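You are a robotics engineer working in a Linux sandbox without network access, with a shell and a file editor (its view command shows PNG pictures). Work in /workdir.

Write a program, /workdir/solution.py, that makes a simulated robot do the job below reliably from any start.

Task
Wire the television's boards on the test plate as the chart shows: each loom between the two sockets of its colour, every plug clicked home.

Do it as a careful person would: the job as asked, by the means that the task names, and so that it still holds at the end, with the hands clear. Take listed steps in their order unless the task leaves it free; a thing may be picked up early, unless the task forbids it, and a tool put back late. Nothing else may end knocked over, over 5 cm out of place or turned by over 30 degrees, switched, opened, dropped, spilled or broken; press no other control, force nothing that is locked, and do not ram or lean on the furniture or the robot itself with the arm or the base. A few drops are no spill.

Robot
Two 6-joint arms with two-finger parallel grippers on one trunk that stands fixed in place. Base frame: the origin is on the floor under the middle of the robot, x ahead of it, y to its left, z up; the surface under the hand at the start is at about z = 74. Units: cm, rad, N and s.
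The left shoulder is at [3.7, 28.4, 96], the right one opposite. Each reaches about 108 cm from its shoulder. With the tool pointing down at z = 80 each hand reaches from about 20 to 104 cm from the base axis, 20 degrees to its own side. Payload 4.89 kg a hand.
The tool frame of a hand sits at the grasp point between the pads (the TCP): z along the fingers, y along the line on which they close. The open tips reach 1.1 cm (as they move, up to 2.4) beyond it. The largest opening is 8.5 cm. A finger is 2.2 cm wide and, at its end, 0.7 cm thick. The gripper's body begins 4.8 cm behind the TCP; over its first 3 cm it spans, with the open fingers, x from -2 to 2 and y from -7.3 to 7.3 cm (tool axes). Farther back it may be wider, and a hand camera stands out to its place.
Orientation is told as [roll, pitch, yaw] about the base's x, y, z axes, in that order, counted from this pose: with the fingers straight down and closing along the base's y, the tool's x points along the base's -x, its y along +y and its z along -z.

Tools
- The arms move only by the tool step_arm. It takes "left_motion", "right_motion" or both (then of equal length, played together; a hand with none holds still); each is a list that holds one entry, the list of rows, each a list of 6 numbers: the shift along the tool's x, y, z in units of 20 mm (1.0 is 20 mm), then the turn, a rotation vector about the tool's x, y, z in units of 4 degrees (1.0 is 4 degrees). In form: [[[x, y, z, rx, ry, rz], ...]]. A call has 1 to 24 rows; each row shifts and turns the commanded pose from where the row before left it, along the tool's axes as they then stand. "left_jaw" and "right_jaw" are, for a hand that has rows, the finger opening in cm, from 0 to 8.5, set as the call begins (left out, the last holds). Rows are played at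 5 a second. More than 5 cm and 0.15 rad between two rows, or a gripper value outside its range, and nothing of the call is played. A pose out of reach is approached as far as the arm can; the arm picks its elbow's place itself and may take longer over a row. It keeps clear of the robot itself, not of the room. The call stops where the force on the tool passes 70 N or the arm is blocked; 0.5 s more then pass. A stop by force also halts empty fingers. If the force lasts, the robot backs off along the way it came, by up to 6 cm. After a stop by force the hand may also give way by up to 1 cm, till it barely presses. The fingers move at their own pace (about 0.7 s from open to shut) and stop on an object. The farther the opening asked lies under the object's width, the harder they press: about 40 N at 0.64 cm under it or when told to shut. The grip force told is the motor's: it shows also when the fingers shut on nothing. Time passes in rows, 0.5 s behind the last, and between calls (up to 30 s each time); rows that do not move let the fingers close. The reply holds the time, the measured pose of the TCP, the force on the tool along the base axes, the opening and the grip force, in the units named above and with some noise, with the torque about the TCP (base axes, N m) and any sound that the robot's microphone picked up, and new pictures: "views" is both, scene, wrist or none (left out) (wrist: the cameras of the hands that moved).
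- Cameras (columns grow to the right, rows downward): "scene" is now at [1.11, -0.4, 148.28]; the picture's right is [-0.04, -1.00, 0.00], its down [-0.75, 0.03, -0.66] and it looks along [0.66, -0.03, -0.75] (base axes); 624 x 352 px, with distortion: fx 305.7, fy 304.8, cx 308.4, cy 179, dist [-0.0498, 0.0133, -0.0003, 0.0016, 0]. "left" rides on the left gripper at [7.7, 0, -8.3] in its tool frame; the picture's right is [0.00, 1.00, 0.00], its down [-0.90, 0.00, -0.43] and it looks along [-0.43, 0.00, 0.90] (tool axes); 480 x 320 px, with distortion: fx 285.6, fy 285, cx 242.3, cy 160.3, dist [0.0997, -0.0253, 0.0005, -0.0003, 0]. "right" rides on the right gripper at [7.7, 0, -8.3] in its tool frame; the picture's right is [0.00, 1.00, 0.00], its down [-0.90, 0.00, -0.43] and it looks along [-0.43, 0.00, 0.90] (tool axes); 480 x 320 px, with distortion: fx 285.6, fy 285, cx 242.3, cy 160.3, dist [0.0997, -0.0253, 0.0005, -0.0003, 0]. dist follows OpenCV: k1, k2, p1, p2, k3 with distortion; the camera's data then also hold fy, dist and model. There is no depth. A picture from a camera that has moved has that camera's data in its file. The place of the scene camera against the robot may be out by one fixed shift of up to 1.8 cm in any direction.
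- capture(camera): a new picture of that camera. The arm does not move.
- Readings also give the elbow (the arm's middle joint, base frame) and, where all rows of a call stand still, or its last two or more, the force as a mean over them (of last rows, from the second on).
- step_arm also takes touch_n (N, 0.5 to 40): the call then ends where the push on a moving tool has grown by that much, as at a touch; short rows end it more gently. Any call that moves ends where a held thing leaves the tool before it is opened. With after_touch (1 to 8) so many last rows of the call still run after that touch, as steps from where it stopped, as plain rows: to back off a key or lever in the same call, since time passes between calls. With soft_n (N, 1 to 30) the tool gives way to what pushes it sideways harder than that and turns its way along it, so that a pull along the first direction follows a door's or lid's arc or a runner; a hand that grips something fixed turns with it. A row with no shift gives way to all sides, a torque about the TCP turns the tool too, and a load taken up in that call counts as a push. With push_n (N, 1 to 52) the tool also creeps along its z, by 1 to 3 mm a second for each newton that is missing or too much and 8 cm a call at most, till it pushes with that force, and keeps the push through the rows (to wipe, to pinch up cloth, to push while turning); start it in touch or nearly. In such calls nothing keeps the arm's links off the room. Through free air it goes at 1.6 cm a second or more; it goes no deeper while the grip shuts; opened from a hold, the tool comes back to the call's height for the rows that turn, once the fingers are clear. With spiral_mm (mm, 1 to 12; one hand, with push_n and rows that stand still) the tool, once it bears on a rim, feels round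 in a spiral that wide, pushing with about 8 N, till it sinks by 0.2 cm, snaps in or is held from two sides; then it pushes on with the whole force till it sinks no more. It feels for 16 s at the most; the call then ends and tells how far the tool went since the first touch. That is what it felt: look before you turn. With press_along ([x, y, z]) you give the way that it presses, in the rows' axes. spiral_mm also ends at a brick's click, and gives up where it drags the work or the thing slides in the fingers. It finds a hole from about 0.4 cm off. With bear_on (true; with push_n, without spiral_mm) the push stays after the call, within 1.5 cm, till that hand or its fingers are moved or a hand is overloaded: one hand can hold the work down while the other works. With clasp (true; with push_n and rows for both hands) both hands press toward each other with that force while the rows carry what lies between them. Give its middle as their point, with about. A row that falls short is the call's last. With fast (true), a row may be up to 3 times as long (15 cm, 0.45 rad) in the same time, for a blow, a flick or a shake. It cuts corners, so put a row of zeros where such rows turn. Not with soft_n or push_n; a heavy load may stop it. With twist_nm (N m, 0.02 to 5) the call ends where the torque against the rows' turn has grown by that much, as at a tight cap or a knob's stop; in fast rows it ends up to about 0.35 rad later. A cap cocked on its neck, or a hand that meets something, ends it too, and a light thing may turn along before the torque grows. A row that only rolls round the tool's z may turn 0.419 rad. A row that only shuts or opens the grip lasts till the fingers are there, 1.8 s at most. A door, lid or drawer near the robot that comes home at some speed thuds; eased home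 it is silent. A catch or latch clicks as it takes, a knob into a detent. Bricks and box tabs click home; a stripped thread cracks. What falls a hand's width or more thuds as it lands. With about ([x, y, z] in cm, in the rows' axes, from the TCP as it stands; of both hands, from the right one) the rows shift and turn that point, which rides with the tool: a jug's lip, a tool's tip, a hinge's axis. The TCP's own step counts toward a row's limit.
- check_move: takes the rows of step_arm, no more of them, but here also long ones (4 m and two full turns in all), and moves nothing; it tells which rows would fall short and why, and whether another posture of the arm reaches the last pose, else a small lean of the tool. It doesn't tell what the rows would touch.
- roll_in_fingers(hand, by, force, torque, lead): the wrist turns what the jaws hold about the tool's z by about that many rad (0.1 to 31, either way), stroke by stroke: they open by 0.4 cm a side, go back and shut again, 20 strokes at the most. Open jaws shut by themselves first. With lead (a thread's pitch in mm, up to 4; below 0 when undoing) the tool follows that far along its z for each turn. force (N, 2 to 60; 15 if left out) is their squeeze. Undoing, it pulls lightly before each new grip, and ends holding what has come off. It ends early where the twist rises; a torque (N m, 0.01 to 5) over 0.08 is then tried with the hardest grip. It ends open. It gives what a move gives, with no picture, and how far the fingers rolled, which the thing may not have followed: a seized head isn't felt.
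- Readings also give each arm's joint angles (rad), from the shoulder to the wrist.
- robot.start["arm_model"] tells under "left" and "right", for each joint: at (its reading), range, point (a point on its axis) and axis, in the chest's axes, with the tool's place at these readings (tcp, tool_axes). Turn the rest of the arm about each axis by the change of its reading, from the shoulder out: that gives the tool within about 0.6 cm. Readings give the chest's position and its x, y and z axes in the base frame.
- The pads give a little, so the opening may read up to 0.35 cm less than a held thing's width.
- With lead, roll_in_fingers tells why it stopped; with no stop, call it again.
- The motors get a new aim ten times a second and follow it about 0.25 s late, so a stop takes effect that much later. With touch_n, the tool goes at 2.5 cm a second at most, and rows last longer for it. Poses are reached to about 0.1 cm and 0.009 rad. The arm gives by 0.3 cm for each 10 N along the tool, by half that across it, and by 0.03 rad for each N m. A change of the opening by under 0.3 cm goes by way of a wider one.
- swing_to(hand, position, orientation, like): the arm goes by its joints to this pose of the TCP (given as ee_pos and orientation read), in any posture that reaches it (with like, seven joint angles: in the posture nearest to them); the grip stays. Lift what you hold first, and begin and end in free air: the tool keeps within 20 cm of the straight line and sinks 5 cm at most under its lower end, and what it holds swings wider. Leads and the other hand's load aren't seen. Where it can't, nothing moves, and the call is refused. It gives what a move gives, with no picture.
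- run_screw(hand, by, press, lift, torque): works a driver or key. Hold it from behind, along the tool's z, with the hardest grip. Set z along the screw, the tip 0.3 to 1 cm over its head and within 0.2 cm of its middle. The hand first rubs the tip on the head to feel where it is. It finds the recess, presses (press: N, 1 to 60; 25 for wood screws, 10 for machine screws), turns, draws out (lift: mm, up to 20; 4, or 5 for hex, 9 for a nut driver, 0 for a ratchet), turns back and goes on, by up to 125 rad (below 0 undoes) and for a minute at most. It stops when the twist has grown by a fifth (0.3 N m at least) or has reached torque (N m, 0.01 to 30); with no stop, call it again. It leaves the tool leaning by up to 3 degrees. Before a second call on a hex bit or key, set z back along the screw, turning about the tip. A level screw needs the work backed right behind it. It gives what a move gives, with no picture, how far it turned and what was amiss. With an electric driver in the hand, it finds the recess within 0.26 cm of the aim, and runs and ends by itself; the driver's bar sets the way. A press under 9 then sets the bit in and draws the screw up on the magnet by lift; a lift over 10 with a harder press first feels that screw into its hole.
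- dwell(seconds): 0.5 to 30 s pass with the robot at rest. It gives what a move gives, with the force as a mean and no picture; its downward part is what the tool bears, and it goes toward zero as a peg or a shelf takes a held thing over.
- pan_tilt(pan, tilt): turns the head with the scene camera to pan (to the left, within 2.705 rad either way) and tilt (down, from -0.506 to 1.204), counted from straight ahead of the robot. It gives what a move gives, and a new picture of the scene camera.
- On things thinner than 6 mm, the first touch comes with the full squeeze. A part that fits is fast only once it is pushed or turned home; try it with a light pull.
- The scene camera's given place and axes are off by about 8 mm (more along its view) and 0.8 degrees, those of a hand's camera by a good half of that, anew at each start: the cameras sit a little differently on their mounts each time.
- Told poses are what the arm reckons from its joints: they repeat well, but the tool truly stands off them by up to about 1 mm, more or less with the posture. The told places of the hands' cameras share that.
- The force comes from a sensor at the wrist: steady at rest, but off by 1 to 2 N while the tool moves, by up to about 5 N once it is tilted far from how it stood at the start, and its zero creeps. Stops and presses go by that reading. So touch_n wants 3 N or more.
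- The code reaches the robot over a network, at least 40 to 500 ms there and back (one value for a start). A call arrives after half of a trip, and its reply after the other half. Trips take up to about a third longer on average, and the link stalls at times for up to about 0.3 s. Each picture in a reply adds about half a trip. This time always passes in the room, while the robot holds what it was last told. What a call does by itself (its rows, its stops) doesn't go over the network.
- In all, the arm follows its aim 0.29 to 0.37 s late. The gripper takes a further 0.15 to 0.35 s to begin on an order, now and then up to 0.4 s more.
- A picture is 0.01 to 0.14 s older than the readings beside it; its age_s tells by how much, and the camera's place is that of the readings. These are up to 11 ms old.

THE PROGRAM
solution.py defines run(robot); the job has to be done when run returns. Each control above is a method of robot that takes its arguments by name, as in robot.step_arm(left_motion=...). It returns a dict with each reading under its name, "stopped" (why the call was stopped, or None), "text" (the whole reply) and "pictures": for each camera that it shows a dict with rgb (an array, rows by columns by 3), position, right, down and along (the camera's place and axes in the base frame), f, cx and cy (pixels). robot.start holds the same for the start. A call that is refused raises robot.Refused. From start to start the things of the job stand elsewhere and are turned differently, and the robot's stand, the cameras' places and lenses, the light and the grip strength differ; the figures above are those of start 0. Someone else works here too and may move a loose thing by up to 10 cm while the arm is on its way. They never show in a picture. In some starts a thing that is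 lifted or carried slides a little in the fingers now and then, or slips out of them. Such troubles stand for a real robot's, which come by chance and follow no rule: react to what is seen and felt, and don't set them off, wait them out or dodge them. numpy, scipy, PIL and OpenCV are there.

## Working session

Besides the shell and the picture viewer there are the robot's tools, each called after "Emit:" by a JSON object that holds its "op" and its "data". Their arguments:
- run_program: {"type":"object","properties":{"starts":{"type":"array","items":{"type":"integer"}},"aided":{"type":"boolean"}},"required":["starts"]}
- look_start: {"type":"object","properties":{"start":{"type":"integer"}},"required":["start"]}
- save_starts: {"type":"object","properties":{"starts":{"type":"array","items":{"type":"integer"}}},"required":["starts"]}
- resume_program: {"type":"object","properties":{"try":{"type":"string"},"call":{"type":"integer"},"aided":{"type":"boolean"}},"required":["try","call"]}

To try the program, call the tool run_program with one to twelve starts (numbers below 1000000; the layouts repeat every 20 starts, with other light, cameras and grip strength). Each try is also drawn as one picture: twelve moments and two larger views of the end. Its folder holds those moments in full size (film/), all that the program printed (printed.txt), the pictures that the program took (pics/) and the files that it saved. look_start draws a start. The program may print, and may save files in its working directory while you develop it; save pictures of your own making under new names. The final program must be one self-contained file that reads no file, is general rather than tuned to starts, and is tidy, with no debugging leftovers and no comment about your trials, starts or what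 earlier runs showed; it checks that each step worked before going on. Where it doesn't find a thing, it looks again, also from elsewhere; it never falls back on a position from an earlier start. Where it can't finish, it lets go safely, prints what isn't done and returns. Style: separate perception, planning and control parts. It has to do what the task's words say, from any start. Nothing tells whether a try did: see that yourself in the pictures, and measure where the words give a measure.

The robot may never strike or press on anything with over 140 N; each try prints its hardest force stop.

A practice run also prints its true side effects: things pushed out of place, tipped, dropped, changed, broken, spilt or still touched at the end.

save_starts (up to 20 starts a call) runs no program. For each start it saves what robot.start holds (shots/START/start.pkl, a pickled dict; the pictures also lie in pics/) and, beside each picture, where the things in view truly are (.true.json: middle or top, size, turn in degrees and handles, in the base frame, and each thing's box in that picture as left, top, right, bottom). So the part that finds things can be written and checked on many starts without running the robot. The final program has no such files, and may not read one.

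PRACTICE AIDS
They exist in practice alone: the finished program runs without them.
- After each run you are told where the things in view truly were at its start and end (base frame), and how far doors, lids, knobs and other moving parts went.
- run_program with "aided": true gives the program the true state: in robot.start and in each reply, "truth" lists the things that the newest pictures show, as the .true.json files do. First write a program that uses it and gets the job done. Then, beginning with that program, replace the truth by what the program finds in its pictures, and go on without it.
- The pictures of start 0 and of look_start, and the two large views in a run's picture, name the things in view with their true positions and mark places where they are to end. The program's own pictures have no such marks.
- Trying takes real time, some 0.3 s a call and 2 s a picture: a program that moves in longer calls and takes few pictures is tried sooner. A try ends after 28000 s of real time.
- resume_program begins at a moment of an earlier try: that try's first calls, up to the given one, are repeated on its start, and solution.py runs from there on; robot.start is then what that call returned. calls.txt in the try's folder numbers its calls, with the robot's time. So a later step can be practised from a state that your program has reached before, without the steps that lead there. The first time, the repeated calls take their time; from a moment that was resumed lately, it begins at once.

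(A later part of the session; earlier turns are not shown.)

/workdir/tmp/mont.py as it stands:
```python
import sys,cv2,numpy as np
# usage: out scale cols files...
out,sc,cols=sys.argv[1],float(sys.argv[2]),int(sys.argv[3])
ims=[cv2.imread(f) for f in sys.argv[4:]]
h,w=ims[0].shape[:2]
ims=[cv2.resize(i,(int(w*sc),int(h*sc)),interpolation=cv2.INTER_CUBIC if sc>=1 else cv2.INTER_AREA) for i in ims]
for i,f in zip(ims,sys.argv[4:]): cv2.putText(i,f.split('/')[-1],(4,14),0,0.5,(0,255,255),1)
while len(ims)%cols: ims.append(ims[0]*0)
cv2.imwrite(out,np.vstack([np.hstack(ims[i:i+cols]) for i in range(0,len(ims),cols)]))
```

Emit:
{"op": "run_program", "data": {"starts": [0], "aided": true}}

```text
start 0: the program ran to its end; ended at 70 s after 43 calls; force stops 0; side effects: none; picture: runs/004_start0/film.png
truly, at the start (base frame, cm): red loom middle [61.7, 23.3, 74.3]; red plug middle [61.9, 14.7, 74.5], turned -59.0 degrees; red plug middle [66.3, 16.0, 74.5], turned -121.0 degrees; yellow loom middle [75.0, 21.7, 74.3]; yellow plug middle [74.2, 13.1, 74.5], turned 69.0 degrees; yellow plug middle [78.7, 13.9, 74.5], turned 116.0 degrees; blue loom middle [70.9, -42.6, 74.3]; blue plug middle [68.6, -34.3, 74.5], turned 84.0 degrees; blue plug middle [73.2, -34.3, 74.5], turned 102.0 degrees; green loom middle [60.2, -30.0, 75.0]; green plug middle [53.9, -24.5, 74.5], turned 149.0 degrees; green plug middle [57.7, -21.9, 74.5], turned 164.0 degrees; orange loom middle [86.3, -47.6, 74.3]; orange plug middle [82.0, -40.2, 74.5], turned 26.0 degrees; orange plug middle [86.4, -39.0, 74.5], turned -101.0 degrees; screen cloth middle [85.9, 42.8, 75.3], its own corners [[74.1, 32.4, 74.1], [95.2, 32.4, 74.1], [96.9, 52.1, 74.4], [75.1, 52.6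, 74.2]], 43% lying open
truly, at the end (base frame, cm): red plug middle [66.3, 16.0, 74.5], turned -121.0 degrees; yellow loom middle [75.0, 21.7, 74.3]; yellow plug middle [74.2, 13.1, 74.5], turned 69.0 degrees; yellow plug middle [78.7, 13.9, 74.5], turned 116.0 degrees; blue loom middle [70.9, -42.6, 74.3]; blue plug middle [68.6, -34.3, 74.5], turned 84.0 degrees; blue plug middle [73.2, -34.3, 74.5], turned 102.0 degrees; green loom middle [60.2, -30.0, 75.0]; green plug middle [53.9, -24.5, 74.5], turned 149.0 degrees; green plug middle [57.7, -21.9, 74.5], turned 164.0 degrees; orange loom middle [86.3, -47.6, 74.3]; orange plug middle [82.0, -40.2, 74.5], turned 26.0 degrees; orange plug middle [86.4, -39.0, 74.5], turned -101.0 degrees
.02 78.03] err ang [ 0.19 -0.21 -0.19] F [1.3, -0.6, -0.7] w 2.4 q [0.03, 0.576, 0.0, 2.215, 2.817, 0.784, 1.607] t 48.7
stopped stopped in row 14 (left hand): the force on the tool changed by as much as was asked; the commanded pose now lies on the row's line, as far along as the tool got
go left [52.  10.  74.5] -> [52.04 10.03 76.48] err ang [ 0.19 -0.21 -0.19] F [0.6, -1.5, 0.1] w 2.4 q [0.03, 0.618, 0.0, 2.215, 2.857, 0.784, 1.606] t 52.1
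TOUCH 45 2.4 [52.04, 10.03, 76.48] [0.6, -1.4, -0.3] 2.4 [ 0. 45. 90.] [ 0.         45.09177848 89.72519072]
go left [52 10 79] -> [51.94  9.98 78.96] err ang [-0.13 -0.09  0.13] F [1.0, -1.1, -1.3] w 2.4 q [0.031, 0.55, 0.0, 2.224, 2.81, 0.784, 1.621] t 54.2
go left [52 10 78] -> [52.08  9.97 78.04] err ang [-0.18  0.23  0.01] F [1.5, -1.5, -0.6] w 2.4 q [-0.026, 0.639, 0.0, 2.236, 2.843, 0.614, 1.531] t 55.3
go left [52 10 78] -> [51.97 10.   78.04] err ang [-0.17  0.23  0.04] F [1.3, -1.2, -0.4] w 2.4 q [-0.026, 0.639, 0.0, 2.239, 2.845, 0.614, 1.531] t 56.3
stopped stopped in row 15 (left hand): the force on the tool changed by as much as was asked; the commanded pose now lies on the row's line, as far along as the tool got
go left [52.  10.  74.5] -> [51.97 10.02 76.29] err ang [ 0.39 -0.18  0.17] F [1.0, -1.6, 0.3] w 2.4 q [-0.028, 0.688, 0.0, 2.227, 2.864, 0.607, 1.515] t 59.9
TOUCH 55 2.4 [51.97, 10.02, 76.3] [0.8, -1.8, -0.1] 2.4 [ 0. 55. 90.] [ 0.63025357 55.17583567 90.29814851]
go left [52 10 79] -> [52.   10.03 78.94] err ang [-0.    0.28 -0.16] F [0.8, -1.5, -1.3] w 2.4 q [-0.026, 0.609, 0.0, 2.238, 2.808, 0.616, 1.52] t 61.9
go left [52 10 78] -> [52.    9.95 78.04] err ang [-0.16 -0.22  0.33] F [0.8, -1.6, -0.3] w 2.4 q [-0.061, 0.689, 0.0, 2.241, 2.82, 0.489, 1.45] t 63.1
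go left [52 10 78] -> [52.01 10.08 78.05] err ang [ 0.24 -0.17  0.09] F [1.0, -1.8, -0.9] w 2.4 q [-0.063, 0.686, 0.0, 2.236, 2.793, 0.489, 1.428] t 64.1
stopped stopped in row 16 (left hand): the force on the tool changed by as much as was asked; the commanded pose now lies on the row's line, as far along as the tool got
go left [52.  10.  74.5] -> [52.   10.02 76.11] err ang [ 0.08  0.23 -0.32] F [1.5, -1.6, 0.2] w 2.4 q [-0.061, 0.742, 0.0, 2.229, 2.855, 0.496, 1.435] t 67.9
TOUCH 62 2.4 [52.0, 10.02, 76.11] [1.0, -1.5, -0.4] 2.4 [ 0. 62. 90.] [-0.5729578  61.76485032 89.2095287 ]
go left [52 10 79] -> [51.97 10.05 79.05] err ang [-0.28 -0.11  0.3 ] F [1.1, -1.9, -1.2] w 2.4 q [-0.063, 0.66, 0.0, 2.246, 2.798, 0.49, 1.45] t 70.0
```

```bash
cd /workdir; d=$(ls -d runs/*|tail -1); grep -E "TOUCH|stopp" $d/printed.txt; grep go $d/printed.txt | tail -8
```

```text
stopped stopped in row 22 (left hand): the force on the tool changed by as much as was asked; the commanded pose now lies on the row's line, as far along as the tool got
TOUCH 0 8.5 [52.03, 9.96, 75.12] [0.6, 0.2, 0.0] 8.53 [0. 0. 0.] [ 0.         -0.11459156  0.        ]
stopped stopped in row 15 (left hand): the force on the tool changed by as much as was asked; the commanded pose now lies on the row's line, as far along as the tool got
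TOUCH 0 4 [51.95, 9.96, 76.27] [0.7, -0.5, 0.6] 4.05 [0. 0. 0.] [-0.11459156  0.          0.        ]
stopped stopped in row 13 (left hand): the force on the tool changed by as much as was asked; the commanded pose now lies on the row's line, as far along as the tool got
TOUCH 0 2.4 [52.0, 9.97, 76.44] [-0.1, 0.2, -0.1] 2.43 [0. 0. 0.] [-0.11459156  0.2864789   0.        ]
stopped stopped in row 13 (left hand): the force on the tool changed by as much as was asked; the commanded pose now lies on the row's line, as far along as the tool got
TOUCH 0 0.5 [51.98, 9.95, 76.46] [0.6, -0.5, -0.5] 0.49 [0. 0. 0.] [-0.11459156 -0.11459156  0.        ]
stopped stopped in row 13 (left hand): the force on the tool changed by as much as was asked; the commanded pose now lies on the row's line, as far along as the tool got
TOUCH 30 2.4 [52.02, 9.98, 76.65] [1.2, -0.9, -0.2] 2.4 [ 0. 30. 90.] [-0.11459156 30.02298846 90.12626117]
stopped stopped in row 14 (left hand): the force on the tool changed by as much as was asked; the commanded pose now lies on the row's line, as far along as the tool got
TOUCH 45 2.4 [52.04, 10.03, 76.48] [0.6, -1.4, -0.3] 2.4 [ 0. 45. 90.] [ 0.         45.09177848 89.72519072]
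stopped stopped in row 15 (left hand): the force on the tool changed by as much as was asked; the commanded pose now lies on the row's line, as far along as the tool got
TOUCH 55 2.4 [51.97, 10.02, 76.3] [0.8, -1.8, -0.1] 2.4 [ 0. 55. 90.] [ 0.63025357 55.17583567 90.29814851]
stopped stopped in row 16 (left hand): the force on the tool changed by as much as was asked; the commanded pose now lies on the row's line, as far along as the tool got
TOUCH 62 2.4 [52.0, 10.02, 76.11] [1.0, -1.5, -0.4] 2.4 [ 0. 62. 90.] [-0.5729578  61.76485032 89.2095287 ]
stopped stopped in row 15 (left hand): the force on the tool changed by as much as was asked; the commanded pose now lies on the row's line, as far along as the tool got
go left [52.  10.  74.5] -> [51.97 10.02 76.29] err ang [ 0.39 -0.18  0.17] F [1.0, -1.6, 0.3] w 2.4 q [-0.028, 0.688, 0.0, 2.227, 2.864, 0.607, 1.515] t 59.9
go left [52 10 79] -> [52.   10.03 78.94] err ang [-0.    0.28 -0.16] F [0.8, -1.5, -1.3] w 2.4 q [-0.026, 0.609, 0.0, 2.238, 2.808, 0.616, 1.52] t 61.9
go left [52 10 78] -> [52.    9.95 78.04] err ang [-0.16 -0.22  0.33] F [0.8, -1.6, -0.3] w 2.4 q [-0.061, 0.689, 0.0, 2.241, 2.82, 0.489, 1.45] t 63.1
go left [52 10 78] -> [52.01 10.08 78.05] err ang [ 0.24 -0.17  0.09] F [1.0, -1.8, -0.9] w 2.4 q [-0.063, 0.686, 0.0, 2.236, 2.793, 0.489, 1.428] t 64.1
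stopped stopped in row 16 (left hand): the force on the tool changed by as much as was asked; the commanded pose now lies on the row's line, as far along as the tool got
go left [52.  10.  74.5] -> [52.   10.02 76.11] err ang [ 0.08  0.23 -0.32] F [1.5, -1.6, 0.2] w 2.4 q [-0.061, 0.742, 0.0, 2.229, 2.855, 0.496, 1.435] t 67.9
go left [52 10 79] -> [51.97 10.05 79.05] err ang [-0.28 -0.11  0.3 ] F [1.1, -1.9, -1.2] w 2.4 q [-0.063, 0.66, 0.0, 2.246, 2.798, 0.49, 1.45] t 70.0
```

```bash
cd /workdir; cat > lib0.py <<'E'
import numpy as np, pickle, math
from scipy.spatial.transform import Rotation as Rot
np.set_printoptions(precision=2,suppress=True,linewidth=200)
R0=np.diag([-1.,1,-1]); Z=np.array([0,0,1.]); X=np.array([1.,0,0]); Y=np.array([0,1.,0])
def ori2R(o): return Rot.from_euler('xyz',o).as_matrix()@R0
def R2ori(R): return Rot.from_matrix(R@R0.T).as_euler('xyz')
def rpy(r,p,y): return ori2R(np.radians([r,p,y]))
def unit(v): v=np.array(v,float); return v/np.linalg.norm(v)
def toolR(a,n,th):
    th=np.radians(th); a=np.array(a,float); n=np.array(n,float)
    z=np.sin(th)*a-np.cos(th)*n; x=np.cos(th)*a+np.sin(th)*n
    return np.column_stack([x,np.cross(z,x),z])
class Bot:
    def __init__(s,robot):
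        s.r=robot; s.last=dict(robot.start); s.n=0
        s.cmd={h:s.pose(h) for h in('left','right')}
    def pose(s,h): return np.array(s.last[h+'_ee_pos']),ori2R(s.last[h+'_orientation'])
    def rows(s,p,R,p1,R1,step=3.0,ang=0.12):
        rv=Rot.from_matrix(R.T@R1).as_rotvec()
        n=max(1,math.ceil(np.linalg.norm(p1-p)/step),math.ceil(np.linalg.norm(rv)/ang))
        out=[];Rk=R
        for k in range(n):
            out.append(list(Rk.T@(p1-p)/n/2)+list(np.degrees(rv/n)/4))
            Rk=Rk@Rot.from_rotvec(rv/n).as_matrix()
        return [[float(v) for v in r] for r in out]
    def go(s,h,p1,R1=None,jaw=None,step=3.0,ang=0.12,still=0,**kw):
        p,R=s.cmd[h]
        if R1 is None: R1=R
        p1=np.array(p if p1 is None else p1,float)
        rows=s.rows(p,R,p1,R1,step,ang)+[[0.]*6]*still
        s.cmd[h]=(p1,R1)
        for i in range(0,len(rows),24):
            a={h+'_motion':[rows[i:i+24]]}
            if jaw is not None: a[h+'_jaw']=jaw
            s.last.update(s.r.step_arm(**a,**kw))
            if s.last['stopped'] or 'push_n' in kw: print('stopped',s.last['stopped']); s.cmd[h]=s.pose(h); break
        p,R=s.pose(h)
        extra=[l for l in s.last['text'].split('\n') if not l.startswith(('left_','right_','chest','head pan','time','left joints','right joints'))]
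        print('go',h,p1,'->',p,'dA',np.degrees(Rot.from_matrix(R.T@R1).as_rotvec()),'F',s.last[h+'_wrist_force'],'w',s.last[h+'_grip_width'],s.last[h+'_gripper_force'],'t',s.last['time'],extra)
        return s.last
    def snap(s,c,name=None):
        r=s.r.capture(camera=c)
        if name: pickle.dump(r,open(f'{name}.pkl','wb'))
        if 'truth' in r: s.truth=r['truth']
        return r['pictures'][c]
    def say(s,col):
        t=s.truth['things'] if isinstance(s.truth,dict) else s.truth
        for x in t:
            if x['name'].startswith(col): print('   ',{k:v for k,v in x.items() if k not in('box','size')})
def grasp_pose(c,a,n,th,back=0.2,lift=0.08):
    R=toolR(a,n,th); t=np.radians(th)
    corner=np.array(c)+a*(0.65-back-2.2*np.cos(t))+n*(-0.5+lift)
    return corner+1.1*R[:,0]-2.44*R[:,2],R
E
cat > body.py <<'E'
def run(robot):
    b=Bot(robot); h='left'; th=55
    c=np.array([66.3,16.0,74.5]); a=unit([1.3,-4.4,0])
    p,R=grasp_pose(c,a,Z,th)
    b.go(h,p+8*Z-3*a,R,jaw=3.6)
    b.go(h,p+2*Z,R); b.snap(h,'pre')
    b.go(h,p,R,step=0.5,touch_n=5)
    b.go(h,None,jaw=0,still=6); b.snap(h,'grip')
    b.go(h,p+5*Z,step=1); b.snap(h,'lift'); b.snap('scene'); b.say('red')
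    b.go('right',[58,-15,92],rpy(-40,0,0)@Rot.from_euler('z',90,degrees=True).as_matrix()); 
    s=np.array([66.15,-2.98,76.55])
    pi,Ri=grasp_pose(s+0.65*Z,-Z,-X,th)
    b.go(h,pi+4*Z,Ri,step=1.5,ang=0.07); b.snap(h,'over'); b.snap('scene'); b.say('red'); b.snap('right')
    b.go(h,pi+1.2*Z,Ri,step=1.5); b.snap(h,'near'); b.say('red');b.snap('right')
E
cat lib0.py body.py > solution.py; cat > tmp/last.sh <<'E'
d=$(ls -d /workdir/runs/*|tail -1); echo $d; cat $d/printed.txt | cut -c1-${1:-260}
E
```

```text
(no output)
```

Emit:
{"op": "run_program", "data": {"starts": [0], "aided": true}}

```text
start 0: the program ran to its end; ended at 25 s after 18 calls; force stops 0; side effects: red loom b is still touched; picture: runs/005_start0/film.png
truly, at the start (base frame, cm): red loom middle [61.7, 23.3, 74.3]; red plug middle [61.9, 14.7, 74.5], turned -59.0 degrees; red plug middle [66.3, 16.0, 74.5], turned -121.0 degrees; yellow loom middle [75.0, 21.7, 74.3]; yellow plug middle [74.2, 13.1, 74.5], turned 69.0 degrees; yellow plug middle [78.7, 13.9, 74.5], turned 116.0 degrees; blue loom middle [70.9, -42.6, 74.3]; blue plug middle [68.6, -34.3, 74.5], turned 84.0 degrees; blue plug middle [73.2, -34.3, 74.5], turned 102.0 degrees; green loom middle [60.2, -30.0, 75.0]; green plug middle [53.9, -24.5, 74.5], turned 149.0 degrees; green plug middle [57.7, -21.9, 74.5], turned 164.0 degrees; orange loom middle [86.3, -47.6, 74.3]; orange plug middle [82.0, -40.2, 74.5], turned 26.0 degrees; orange plug middle [86.4, -39.0, 74.5], turned -101.0 degrees; screen cloth middle [85.9, 42.8, 75.3], its own corners [[74.1, 32.4, 74.1], [95.2, 32.4, 74.1], [96.9, 52.1, 74.4], [75.1, 52.6, 74.2]], 43% lying open
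truly, at the end (base frame, cm): red loom middle [67.5, 9.2, 83.1]; red plug middle [62.2, 11.8, 75.2], turned -175.0 degrees; red plug middle [65.3, 1.6, 77.7], turned -159.0 degrees; blue loom middle [70.9, -42.6, 74.3]; blue plug middle [68.6, -34.3, 74.5], turned 84.0 degrees; blue plug middle [73.2, -34.3, 74.5], turned 102.0 degrees; green loom middle [60.2, -30.0, 75.0]; green plug middle [53.9, -24.5, 74.5], turned 149.0 degrees; green plug middle [57.7, -21.9, 74.5], turned 164.0 degrees; orange loom middle [86.3, -47.6, 74.3]; orange plug middle [82.0, -40.2, 74.5], turned 26.0 degrees; orange plug middle [86.4, -39.0, 74.5], turned -101.0 degrees; wiring chart middle [101.7, -21.3, 87.3], turned -91.0 degrees
go left [64.83 20.97 84.38] -> [64.8  20.98 84.35] dA [ 0.01 -0.    0.19] F [0.3, -1.1, 0.7] w 3.65 0.1 t 4.1 []
go left [65.68 18.09 78.38] -> [65.6  18.02 78.39] dA [ 0.1  -0.    0.13] F [0.1, -0.6, 0.3] w 3.65 0.1 t 5.5 []
go left [65.68 18.09 76.38] -> [65.65 18.06 76.37] dA [ 0.14 -0.    0.06] F [0.6, -0.8, 0.6] w 3.65 0.1 t 7.2 []
go left [65.68 18.09 76.38] -> [65.65 18.07 76.4 ] dA [ 0.05 -0.06  0.13] F [0.5, -0.6, 1.6] w 2.4 39.7 t 10.0 []
go left [65.68 18.09 81.38] -> [65.64 18.08 81.38] dA [ 0.05 -0.    0.13] F [0.1, -0.1, -0.5] w 2.4 39.5 t 11.9 []
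    {'name': 'red loom', 'centre': [62.0, 23.2, 76.4], 'corners': [[62.5, 28.4, 76.2], [59.3, 27.7, 75.3], [61.5, 16.1, 74.6], [65.8, 17.5, 79.5]], 'top_z': 79.5}
    {'name': 'red plug', 'centre': [62.0, 14.6, 74.5], 'yaw': -85.0, 'tilt': 87, 'foot_top_z': [74.0, 75.1]}
    {'name': 'red plug', 'centre': [66.2, 16.0, 79.5], 'yaw': -160.0, 'tilt': 90, 'foot_top_z': [79.0, 80.0]}
go right [ 58. -15.  92.] -> [ 57.96 -15.    91.93] dA [-0.05  0.11  0.21] F [1.7, 0.1, -2.0] w 8.53 0.1 t 16.3 []
go left [64.27 -2.98 83.38] -> [64.71  3.28 82.77] dA [ -6.02 -18.01  33.92] F [-0.1, 0.9, 0.8] w 2.4 40.3 t 22.8 ['left hand out of reach, approached as far as the arm can: row 1 (row 1: the arm would meet the other arm; short by 0.6 cm and 0.07 rad)']
    {'name': 'red loom', 'centre': [66.8, 10.9, 84.3], 'corners': [[67.8, 15.0, 87.1], [62.7, 12.1, 76.6], [66.2, 3.6, 81.5], [67.2, 5.7, 84.4]], 'top_z': 88.8}
    {'name': 'red plug', 'centre': [61.9, 11.9, 75.3], 'yaw': -161.0, 'tilt': 29, 'foot_top_z': [73.8, 76.7]}
    {'name': 'red plug', 'centre': [65.8, 2.9, 80.2], 'yaw': -159.0, 'tilt': 30, 'foot_top_z': [78.4, 81.9]}
go left [64.27 -2.98 80.58] -> [64.15  2.   80.35] dA [ -6.02 -18.01  33.92] F [-0.2, 1.1, 1.1] w 2.4 39.5 t 24.5 []
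    {'name': 'red loom', 'centre': [67.5, 9.2, 83.1], 'corners': [[69.3, 12.7, 86.1], [63.1, 11.8, 76.5], [65.6, 2.3, 79.1], [69.8, 8.0, 86.8]], 'top_z': 87.6}
    {'name': 'red plug', 'centre': [62.2, 11.8, 75.2], 'yaw': -175.0, 'tilt': 35, 'foot_top_z': [73.8, 76.6]}
    {'name': 'red plug', 'centre': [65.3, 1.6, 77.7], 'yaw': -159.0, 'tilt': 30, 'foot_top_z': [76.0, 79.5]}
```

```bash
cd /workdir; d=$(ls -d runs/*|tail -1); python3 tmp/mont.py tmp/a.png 1 3 $(ls $d/pics/*.png | grep -v 000_); tail -3 $d/calls.txt
```

```text
16 24.5 s step_arm
17 24.6 s capture
18 24.8 s capture
```

View /workdir/tmp/a.png

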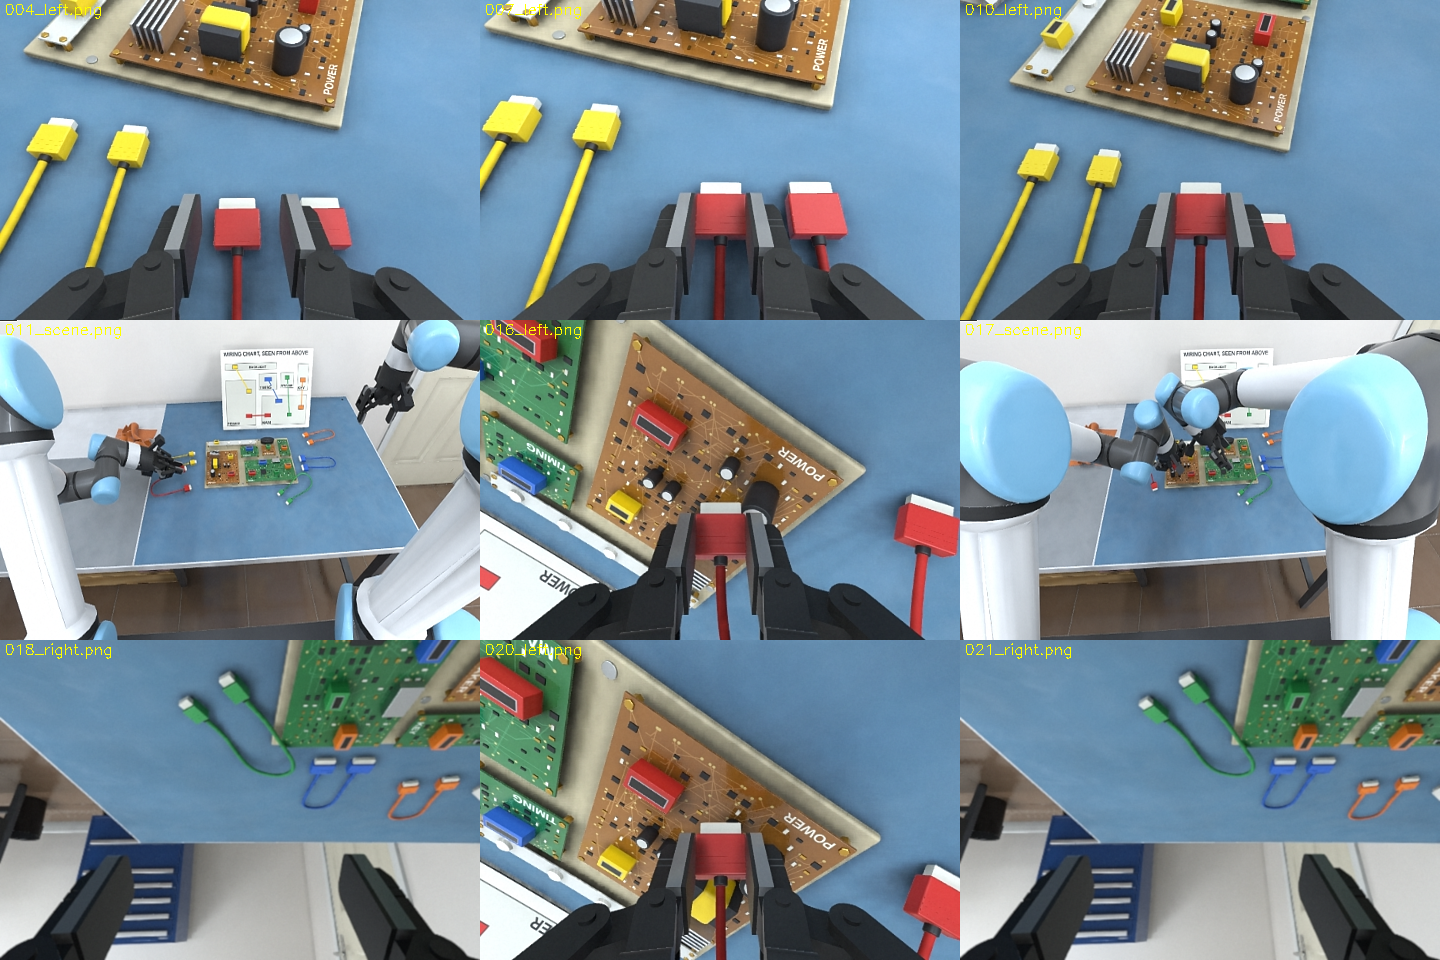

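```bash
cd /workdir; cat > body.py <<'E'
def run(robot):
    b=Bot(robot); h='left'; th=55
    c=np.array([66.3,16.0,74.5]); a=unit([1.3,-4.4,0])
    p,R=grasp_pose(c,a,Z,th)
    b.go(h,p+8*Z-3*a,R,jaw=3.6)
    b.go(h,p+2*Z,R)
    b.go(h,p,R,step=0.5,touch_n=5)
    b.go(h,None,jaw=0,still=6)
    b.go(h,p+8*Z,step=1)
    b.go('right',[66,-28,84],toolR([0,1,0],Z,50)); 
    s=np.array([66.15,-2.98,76.55])
    pi,Ri=grasp_pose(s+0.65*Z,-Z,-X,th)
    b.go(h,pi+8*Z,Ri,step=1.5,ang=0.07); b.snap(h,'over');  b.say('red'); b.snap('right')
    b.go(h,pi+1.2*Z,Ri,step=1.5); b.snap(h,'near'); b.say('red');b.snap('right');b.snap('scene')
E
cat lib0.py body.py > solution.py
```

```text
(no output)
```

Emit:
{"op": "run_program", "data": {"starts": [0], "aided": true}}

```text
start 0: the program ran to its end; ended at 27 s after 14 calls; force stops 0; side effects: red loom b is still touched; picture: runs/006_start0/film.png
truly, at the start (base frame, cm): red loom middle [61.7, 23.3, 74.3]; red plug middle [61.9, 14.7, 74.5], turned -59.0 degrees; red plug middle [66.3, 16.0, 74.5], turned -121.0 degrees; yellow loom middle [75.0, 21.7, 74.3]; yellow plug middle [74.2, 13.1, 74.5], turned 69.0 degrees; yellow plug middle [78.7, 13.9, 74.5], turned 116.0 degrees; blue loom middle [70.9, -42.6, 74.3]; blue plug middle [68.6, -34.3, 74.5], turned 84.0 degrees; blue plug middle [73.2, -34.3, 74.5], turned 102.0 degrees; green loom middle [60.2, -30.0, 75.0]; green plug middle [53.9, -24.5, 74.5], turned 149.0 degrees; green plug middle [57.7, -21.9, 74.5], turned 164.0 degrees; orange loom middle [86.3, -47.6, 74.3]; orange plug middle [82.0, -40.2, 74.5], turned 26.0 degrees; orange plug middle [86.4, -39.0, 74.5], turned -101.0 degrees; screen cloth middle [85.9, 42.8,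 75.3], its own corners [[74.1, 32.4, 74.1], [95.2, 32.4, 74.1], [96.9, 52.1, 74.4], [75.1, 52.6, 74.2]], 43% lying open
truly, at the end (base frame, cm): red loom middle [66.3, 3.2, 84.8]; red plug middle [65.1, 8.7, 75.6], turned -179.0 degrees; red plug middle [66.1, -3.1, 78.5], turned -179.0 degrees; yellow loom middle [75.0, 21.7, 74.3]; yellow plug middle [74.2, 13.1, 74.5], turned 69.0 degrees; yellow plug middle [78.7, 13.9, 74.5], turned 116.0 degrees; blue loom middle [70.9, -42.6, 74.3]; blue plug middle [68.6, -34.3, 74.5], turned 84.0 degrees; blue plug middle [73.2, -34.3, 74.5], turned 102.0 degrees; green loom middle [60.2, -30.0, 75.0]; green plug middle [53.9, -24.5, 74.5], turned 149.0 degrees; green plug middle [57.7, -21.9, 74.5], turned 164.0 degrees; wiring chart middle [101.7, -21.3, 87.3], turned -91.0 degrees
go left [64.83 20.97 84.38] -> [64.83 20.98 84.38] dA [ 0.01 -0.12  0.19] F [0.3, -1.1, 0.8] w 3.65 0.1 t 4.1 []
go left [65.68 18.09 78.38] -> [65.66 18.   78.39] dA [ 0.12 -0.06  0.19] F [0.0, -0.5, 0.3] w 3.65 0.1 t 5.5 []
go left [65.68 18.09 76.38] -> [65.7  18.02 76.4 ] dA [ 0.1  -0.18  0.13] F [0.3, -1.2, 0.3] w 3.65 0.0 t 7.0 []
go left [65.68 18.09 76.38] -> [65.7  18.02 76.4 ] dA [ 0.1  -0.18  0.13] F [0.5, -0.7, 0.5] w 2.4 39.4 t 9.8 []
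go left [65.68 18.09 84.38] -> [65.65 18.04 84.38] dA [ 0.1  -0.18  0.13] F [0.3, -0.3, -0.8] w 2.4 40.0 t 12.2 []
go right [ 66. -28.  84.] -> [ 65.88 -28.01  83.96] dA [-0.29  0.09 -0.19] F [-0.9, 1.3, 1.7] w 8.53 0.1 t 15.9 []
go left [64.27 -2.98 87.38] -> [64.24 -3.04 87.35] dA [-0.07  0.29  0.14] F [-1.0, 1.5, 1.8] w 2.4 39.8 t 24.1 []
    {'name': 'red loom', 'centre': [66.2, 4.6, 87.3], 'corners': [[66.4, 8.3, 88.6], [65.1, 8.4, 77.2], [66.1, -3.1, 86.8], [66.1, -3.0, 87.3]], 'top_z': 92.1}
    {'name': 'red plug', 'centre': [64.9, 8.8, 75.7], 'yaw': 177.0, 'tilt': 15, 'foot_top_z': [74.1, 77.3]}
    {'name': 'red plug', 'centre': [66.1, -3.1, 85.2], 'yaw': -179.0, 'tilt': 1, 'foot_top_z': [83.9, 86.6]}
go left [64.27 -2.98 80.58] -> [64.29 -3.06 80.63] dA [-0.12  0.29  0.23] F [-0.8, 1.0, 2.2] w 2.4 39.8 t 26.2 []
    {'name': 'red loom', 'centre': [66.3, 3.2, 84.8], 'corners': [[65.2, 8.2, 77.1], [65.2, 8.2, 77.1], [66.1, -3.1, 80.0], [66.2, -3.0, 81.1]], 'top_z': 90.1}
    {'name': 'red plug', 'centre': [65.1, 8.7, 75.6], 'yaw': -179.0, 'tilt': 18, 'foot_top_z': [73.9, 77.3]}
    {'name': 'red plug', 'centre': [66.1, -3.1, 78.5], 'yaw': -179.0, 'tilt': 1, 'foot_top_z': [77.1, 79.8]}
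```

```bash
cd /workdir; d=$(ls -d runs/*|tail -1); python3 tmp/mont.py tmp/a.png 1.3 2 $(ls $d/pics/*.png | grep -v -e 000_ -e scene); tail -3 $d/calls.txt
```

```text
12 26.3 s capture
13 26.5 s capture
14 26.7 s capture
```

View /workdir/tmp/a.png

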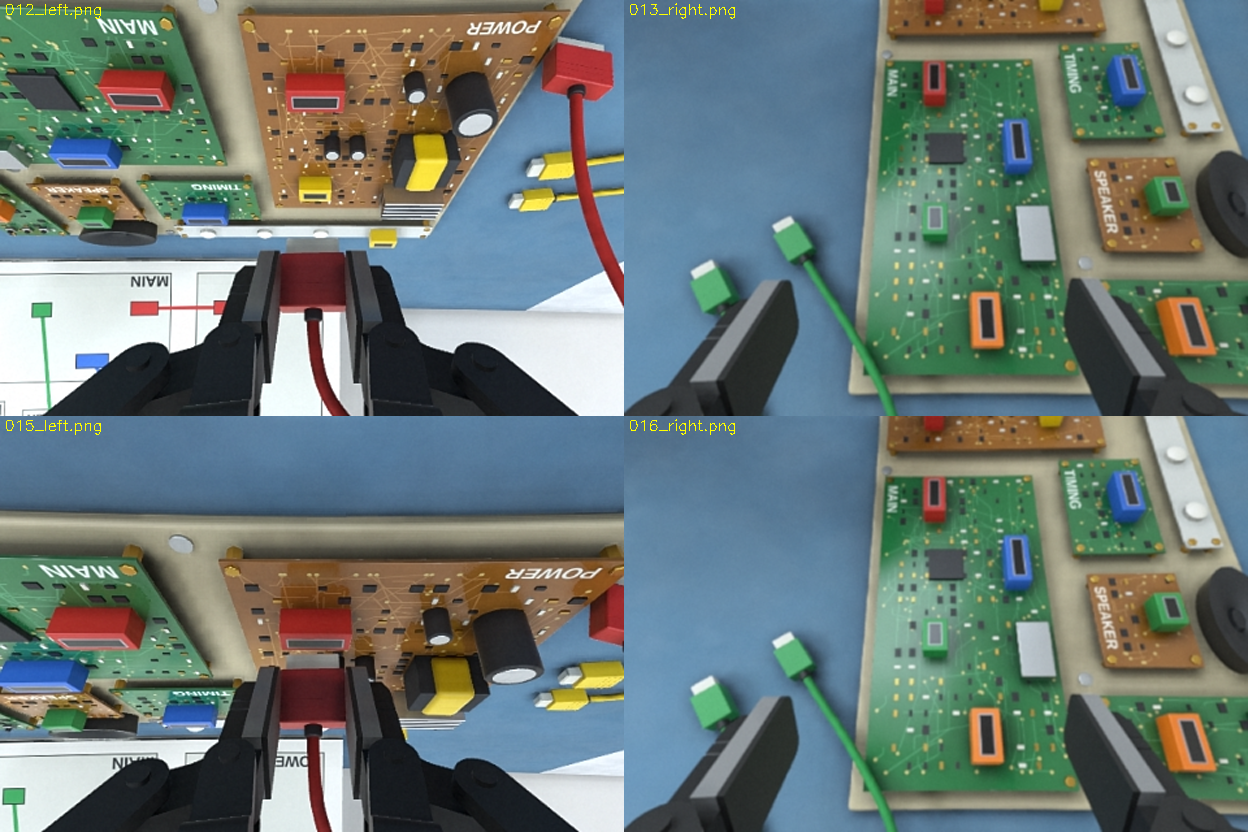

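```bash
cd /workdir; cat > body.py <<'E'
def run(robot):
    b=Bot(robot); h='left'; th=55
    s=np.array([66.15,-2.98,76.55])
    pi,Ri=grasp_pose(s+0.65*Z,-Z,-X,th)
    for dz in np.arange(0.8,-0.9,-0.15):
        r=b.go(h,pi+dz*Z,Ri,still=2)
        print('    torque',r['left_torque'])
        if r['left_wrist_force'][2]>28: break
    b.snap(h,'in'); b.say('red')
    b.go(h,b.pose(h)[0]+0.3*Z,still=2)
    b.snap(h,'in'); b.say('red')
E
cat lib0.py body.py > solution.py
```

```text
(no output)
```

Emit:
{"op": "resume_program", "data": {"try": "runs/006_start0", "call": 14, "aided": true}}

```text
start 0: the program ran to its end; ended at 45 s after 15 calls; force stops 0; side effects: red loom b is still touched; picture: runs/007_start0/film.png
truly, at the start (base frame, cm): red loom middle [61.7, 23.3, 74.3]; red plug middle [61.9, 14.7, 74.5], turned -59.0 degrees; red plug middle [66.3, 16.0, 74.5], turned -121.0 degrees; yellow loom middle [75.0, 21.7, 74.3]; yellow plug middle [74.2, 13.1, 74.5], turned 69.0 degrees; yellow plug middle [78.7, 13.9, 74.5], turned 116.0 degrees; blue loom middle [70.9, -42.6, 74.3]; blue plug middle [68.6, -34.3, 74.5], turned 84.0 degrees; blue plug middle [73.2, -34.3, 74.5], turned 102.0 degrees; green loom middle [60.2, -30.0, 75.0]; green plug middle [53.9, -24.5, 74.5], turned 149.0 degrees; green plug middle [57.7, -21.9, 74.5], turned 164.0 degrees; orange loom middle [86.3, -47.6, 74.3]; orange plug middle [82.0, -40.2, 74.5], turned 26.0 degrees; orange plug middle [86.4, -39.0, 74.5], turned -101.0 degrees; screen cloth middle [85.9, 42.8, 75.3], its own corners [[74.1, 32.4, 74.1], [95.2, 32.4, 74.1], [96.9, 52.1, 74.4], [75.1, 52.6, 74.2]], 43% lying open
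truly, at the end (base frame, cm): red loom middle [66.3, 2.7, 84.3]; red plug middle [65.1, 8.7, 75.7], turned -179.0 degrees; red plug middle [66.0, -3.0, 77.2], turned -179.0 degrees; yellow loom middle [75.0, 21.7, 74.3]; yellow plug middle [74.2, 13.1, 74.5], turned 69.0 degrees; yellow plug middle [78.7, 13.9, 74.5], turned 116.0 degrees; blue loom middle [70.9, -42.6, 74.3]; blue plug middle [68.6, -34.3, 74.5], turned 84.0 degrees; blue plug middle [73.2, -34.3, 74.5], turned 102.0 degrees; green loom middle [60.2, -30.0, 75.0]; green plug middle [53.9, -24.5, 74.5], turned 149.0 degrees; green plug middle [57.7, -21.9, 74.5], turned 164.0 degrees; wiring chart middle [101.7, -21.3, 87.3], turned -91.0 degrees
15, 0.13, 0.0]
go left [64.27 -2.98 80.03] -> [64.25 -2.99 80.08] dA [-0.1  -0.22  0.19] F [-1.4, 1.1, 4.9] w 2.4 39.5 t 29.5 []
    torque [-0.16, 0.07, -0.02]
go left [64.27 -2.98 79.88] -> [64.24 -2.98 79.99] dA [-0.07 -0.11  0.24] F [-0.9, 1.3, 5.7] w 2.4 39.8 t 30.8 []
    torque [-0.17, 0.03, -0.02]
go left [64.27 -2.98 79.73] -> [64.24 -2.98 79.94] dA [-0.12  0.01  0.23] F [-1.1, 1.2, 8.1] w 2.4 39.5 t 32.2 []
    torque [-0.14, 0.03, 0.0]
go left [64.27 -2.98 79.58] -> [64.23 -2.99 79.84] dA [-0.12  0.12  0.23] F [-1.1, 1.4, 9.4] w 2.4 39.6 t 33.6 []
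    torque [-0.14, 0.01, 0.0]
go left [64.27 -2.98 79.43] -> [64.23 -2.99 79.81] dA [-0.12  0.18  0.23] F [-1.4, 1.1, 11.1] w 2.4 39.3 t 34.9 []
    torque [-0.08, 0.01, 0.03]
go left [64.27 -2.98 79.28] -> [64.23 -3.   79.75] dA [-0.12  0.18  0.23] F [-1.7, 1.2, 12.7] w 2.4 39.6 t 36.3 []
    torque [-0.08, -0.02, 0.04]
go left [64.27 -2.98 79.13] -> [64.22 -3.03 79.47] dA [-0.06  0.12  0.23] F [-1.1, 1.2, 10.3] w 2.4 39.4 t 37.6 ['heard: snap']
    torque [-0.12, -0.02, 0.01]
go left [64.27 -2.98 78.98] -> [64.2  -3.01 79.38] dA [-0.06  0.29  0.23] F [-1.9, 1.2, 12.2] w 2.4 39.6 t 39.0 []
    torque [-0.08, -0.1, 0.01]
go left [64.27 -2.98 78.83] -> [64.19 -3.02 79.37] dA [-0.01  0.41  0.23] F [-2.6, 2.1, 15.1] w 2.4 39.9 t 40.4 []
    torque [-0.09, -0.12, -0.02]
go left [64.27 -2.98 78.68] -> [64.19 -3.02 79.36] dA [0.08 0.52 0.28] F [-2.8, 1.8, 16.8] w 2.4 39.9 t 41.7 []
    torque [-0.03, -0.14, 0.03]
go left [64.27 -2.98 78.53] -> [64.18 -3.03 79.34] dA [0.03 0.58 0.28] F [-3.1, 2.4, 18.6] w 2.4 39.5 t 43.1 []
    torque [-0.07, -0.11, 0.0]
    {'name': 'red loom', 'centre': [66.3, 2.7, 84.3], 'corners': [[65.2, 8.1, 77.1], [65.2, 8.1, 77.1], [66.0, -3.0, 78.8], [66.2, -2.9, 80.9]], 'top_z': 89.7}
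    {'name': 'red plug', 'centre': [65.1, 8.7, 75.7], 'yaw': -179.0, 'tilt': 21, 'foot_top_z': [73.9, 77.4]}
    {'name': 'red plug', 'centre': [66.0, -3.0, 77.2], 'yaw': -179.0, 'tilt': 1, 'foot_top_z': [75.9, 78.6]}
go left [64.18 -3.03 79.64] -> [64.22 -3.02 79.37] dA [-0.1  -0.11  0.19] F [3.6, -1.1, -0.5] w 2.4 40.0 t 44.6 []
    {'name': 'red loom', 'centre': [66.3, 2.7, 84.3], 'corners': [[65.2, 8.1, 77.1], [65.2, 8.1, 77.1], [66.0, -3.0, 78.8], [66.2, -2.9, 80.9]], 'top_z': 89.7}
    {'name': 'red plug', 'centre': [65.1, 8.7, 75.7], 'yaw': -179.0, 'tilt': 21, 'foot_top_z': [73.9, 77.4]}
    {'name': 'red plug', 'centre': [66.0, -3.0, 77.2], 'yaw': -179.0, 'tilt': 1, 'foot_top_z': [75.9, 78.6]}
```

```bash
cd /workdir; cat > body.py <<'E'
def run(robot):
    b=Bot(robot); h='left'; th=55
    p,R=b.pose(h)
    b.go(h,None,jaw=4,still=4)
    b.go(h,p-8*R[:,2]); b.snap(h); b.say('red')
    b.go(h,p-8*R[:,2]+8*Y); b.snap(h)
    b.go('right',[58,-45,100],rpy(0,0,0))
    # yellow
    c=np.array([78.7,13.9,74.5]); a=unit([0.8,-4.5,0])
    p,R=grasp_pose(c,a,Z,th)
    b.go(h,[60,15,95])
    b.go(h,p+18*Z-3*a,R,jaw=3.2)
    b.go(h,p+2*Z,R)
    b.go(h,p,R,step=0.5,touch_n=5)
    b.go(h,None,jaw=0,still=6)
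    b.go(h,p+25*Z,step=2); b.snap('scene'); b.say('yel')
    Ri=toolR(-Z,-X,th)
    b.go(h,[70,15,102],Ri,still=3); b.snap('scene'); b.say('yel'); b.snap(h)
    b.last.update(robot.dwell(seconds=3)); b.snap('scene'); b.say('yel')
E
cat lib0.py body.py > solution.py
```

```text
(no output)
```

Emit:
{"op": "resume_program", "data": {"try": "runs/007_start0", "call": 29, "aided": true}}

```text
start 0: the program ran to its end; ended at 80 s after 18 calls; force stops 0; side effects: yellow loom b is still touched; picture: runs/008_start0/film.png
truly, at the start (base frame, cm): red loom middle [61.7, 23.3, 74.3]; red plug middle [61.9, 14.7, 74.5], turned -59.0 degrees; red plug middle [66.3, 16.0, 74.5], turned -121.0 degrees; yellow loom middle [75.0, 21.7, 74.3]; yellow plug middle [74.2, 13.1, 74.5], turned 69.0 degrees; yellow plug middle [78.7, 13.9, 74.5], turned 116.0 degrees; blue loom middle [70.9, -42.6, 74.3]; blue plug middle [68.6, -34.3, 74.5], turned 84.0 degrees; blue plug middle [73.2, -34.3, 74.5], turned 102.0 degrees; green loom middle [60.2, -30.0, 75.0]; green plug middle [53.9, -24.5, 74.5], turned 149.0 degrees; green plug middle [57.7, -21.9, 74.5], turned 164.0 degrees; orange loom middle [86.3, -47.6, 74.3]; orange plug middle [82.0, -40.2, 74.5], turned 26.0 degrees; orange plug middle [86.4, -39.0, 74.5], turned -101.0 degrees; screen cloth middle [85.9, 42.8, 75.3], its own corners [[74.1, 32.4, 74.1], [95.2, 32.4, 74.1], [96.9, 52.1, 74.4], [75.1, 52.6, 74.2]], 43% lying open
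truly, at the end (base frame, cm): red loom middle [66.3, 2.7, 84.3]; red plug middle [65.1, 8.7, 75.7], turned -179.0 degrees; red plug middle [66.0, -3.0, 77.2], turned -179.0 degrees; yellow loom middle [76.5, 20.1, 99.8]; yellow plug middle [75.2, 20.2, 87.7], turned 146.0 degrees; yellow plug middle [72.1, 14.8, 100.2], turned -180.0 degrees; blue loom middle [70.9, -42.6, 74.3]; blue plug middle [68.6, -34.3, 74.5], turned 84.0 degrees; blue plug middle [73.2, -34.3, 74.5], turned 102.0 degrees; green loom middle [60.2, -30.0, 75.0]; green plug middle [53.9, -24.5, 74.5], turned 149.0 degrees; green plug middle [57.7, -21.9, 74.5], turned 164.0 degrees; orange loom middle [86.3, -47.6, 74.3]; orange plug middle [82.0, -40.2, 74.5], turned 26.0 degrees; orange plug middle [86.4, -39.0, 74.5], turned -101.0 degrees; screen cloth middle [85.9, 42.8, 75.3], its own corners [[74.1, 32.4, 74.1], [95.2, 32.4, 74.1], [96.9, 52.1, 74.4], [75.1, 52.6, 74.2]], 43% lying open
, 8.1, 77.1], [65.2, 8.1, 77.1], [66.0, -3.0, 78.8], [66.2, -2.9, 80.9]], 'top_z': 89.7}
    {'name': 'red plug', 'centre': [65.1, 8.7, 75.7], 'yaw': -179.0, 'tilt': 21, 'foot_top_z': [73.9, 77.4]}
    {'name': 'red plug', 'centre': [66.0, -3.0, 77.2], 'yaw': -179.0, 'tilt': 1, 'foot_top_z': [75.9, 78.6]}
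go left [59.67  5.   85.93] -> [59.61  5.   86.23] dA [-0.06  0.   -0.  ] F [-0.7, -0.1, 2.3] w 3.97 0.0 t 50.4 []
go right [ 58. -45. 100.] -> [ 57.97 -45.    99.92] dA [-0.   -0.11  0.11] F [-0.1, 0.1, 0.1] w 8.53 0.3 t 54.3 []
go left [60. 15. 95.] -> [59.97 14.95 95.36] dA [0. 0. 0.] F [-0.6, 1.0, 2.3] w 3.97 0.1 t 56.1 []
go left [77.79 19.   94.38] -> [77.81 18.9  94.67] dA [0.38 0.11 0.17] F [0.5, -1.1, -0.6] w 3.16 0.1 t 60.6 []
go left [78.32 16.05 78.38] -> [78.28 15.96 78.72] dA [0.39 0.11 0.01] F [0.8, -0.8, 0.3] w 3.16 0.0 t 62.6 []
go left [78.32 16.05 76.38] -> [78.31 16.   76.69] dA [0.29 0.11 0.07] F [0.8, -1.0, 0.2] w 3.16 0.0 t 64.2 []
go left [78.32 16.05 76.38] -> [78.31 16.   76.7 ] dA [0.29 0.11 0.07] F [1.0, -1.1, 0.5] w 1.81 40.4 t 66.9 []
go left [ 78.32  16.05 101.38] -> [ 78.33  15.8  101.69] dA [0.29 0.11 0.07] F [0.2, -0.8, -1.0] w 1.81 39.5 t 70.3 []
    {'name': 'yellow loom', 'centre': [77.3, 20.9, 89.9], 'corners': [[77.8, 23.9, 87.8], [74.5, 18.4, 78.4], [78.4, 15.3, 99.5], [78.8, 24.2, 90.7]], 'top_z': 99.5}
    {'name': 'yellow plug', 'centre': [74.3, 17.9, 76.9], 'yaw': 160.0, 'tilt': 23, 'foot_top_z': [75.3, 78.5]}
    {'name': 'yellow plug', 'centre': [78.6, 13.7, 99.5], 'yaw': 95.0, 'tilt': 93, 'foot_top_z': [99.0, 100.1]}
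go left [ 70.  15. 102.] -> [ 70.02  14.79 102.37] dA [-0.07 -0.22 -0.09] F [-0.5, 1.7, 1.6] w 1.81 40.2 t 75.6 []
    {'name': 'yellow loom', 'centre': [76.5, 20.1, 99.9], 'corners': [[79.1, 23.3, 100.4], [72.2, 14.8, 101.8], [72.2, 14.8, 101.8], [79.3, 23.0, 101.9]], 'top_z': 105.0}
    {'name': 'yellow plug', 'centre': [75.3, 20.3, 87.8], 'yaw': 146.0, 'tilt': 12, 'foot_top_z': [86.2, 89.3]}
    {'name': 'yellow plug', 'centre': [72.1, 14.8, 100.2], 'yaw': -180.0, 'tilt': 4, 'foot_top_z': [98.9, 101.6]}
    {'name': 'yellow loom', 'centre': [76.5, 20.1, 99.8], 'corners': [[79.0, 23.3, 100.3], [72.2, 14.8, 101.8], [72.2, 14.8, 101.8], [79.3, 23.0, 101.8]], 'top_z': 105.0}
    {'name': 'yellow plug', 'centre': [75.2, 20.2, 87.7], 'yaw': 146.0, 'tilt': 13, 'foot_top_z': [86.2, 89.2]}
    {'name': 'yellow plug', 'centre': [72.1, 14.8, 100.2], 'yaw': -180.0, 'tilt': 4, 'foot_top_z': [98.9, 101.6]}
```

```bash
cd /workdir; d=$(ls -d runs/*|tail -1); ls $d/pics; python3 - <<'E'
import cv2,glob,numpy as np
d=sorted(glob.glob('runs/*'))[-1]
L=sorted(glob.glob(d+'/pics/*left.png'))[-3:]
S=sorted(glob.glob(d+'/pics/*scene.png'))[-3:-1]
a=[cv2.imread(f) for f in L]
s=[cv2.resize(cv2.imread(f)[40:200,130:370],(480,320),interpolation=cv2.INTER_CUBIC) for f in S]
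cv2.imwrite('tmp/a.png',np.vstack([np.hstack(a),np.hstack(s+[s[0]*0])]))
E
```

```text
038_left.json
038_left.png
042_left.json
042_left.png
044_left.json
044_left.png
055_scene.json
055_scene.png
058_scene.json
058_scene.png
059_left.json
059_left.png
061_scene.json
061_scene.png
```

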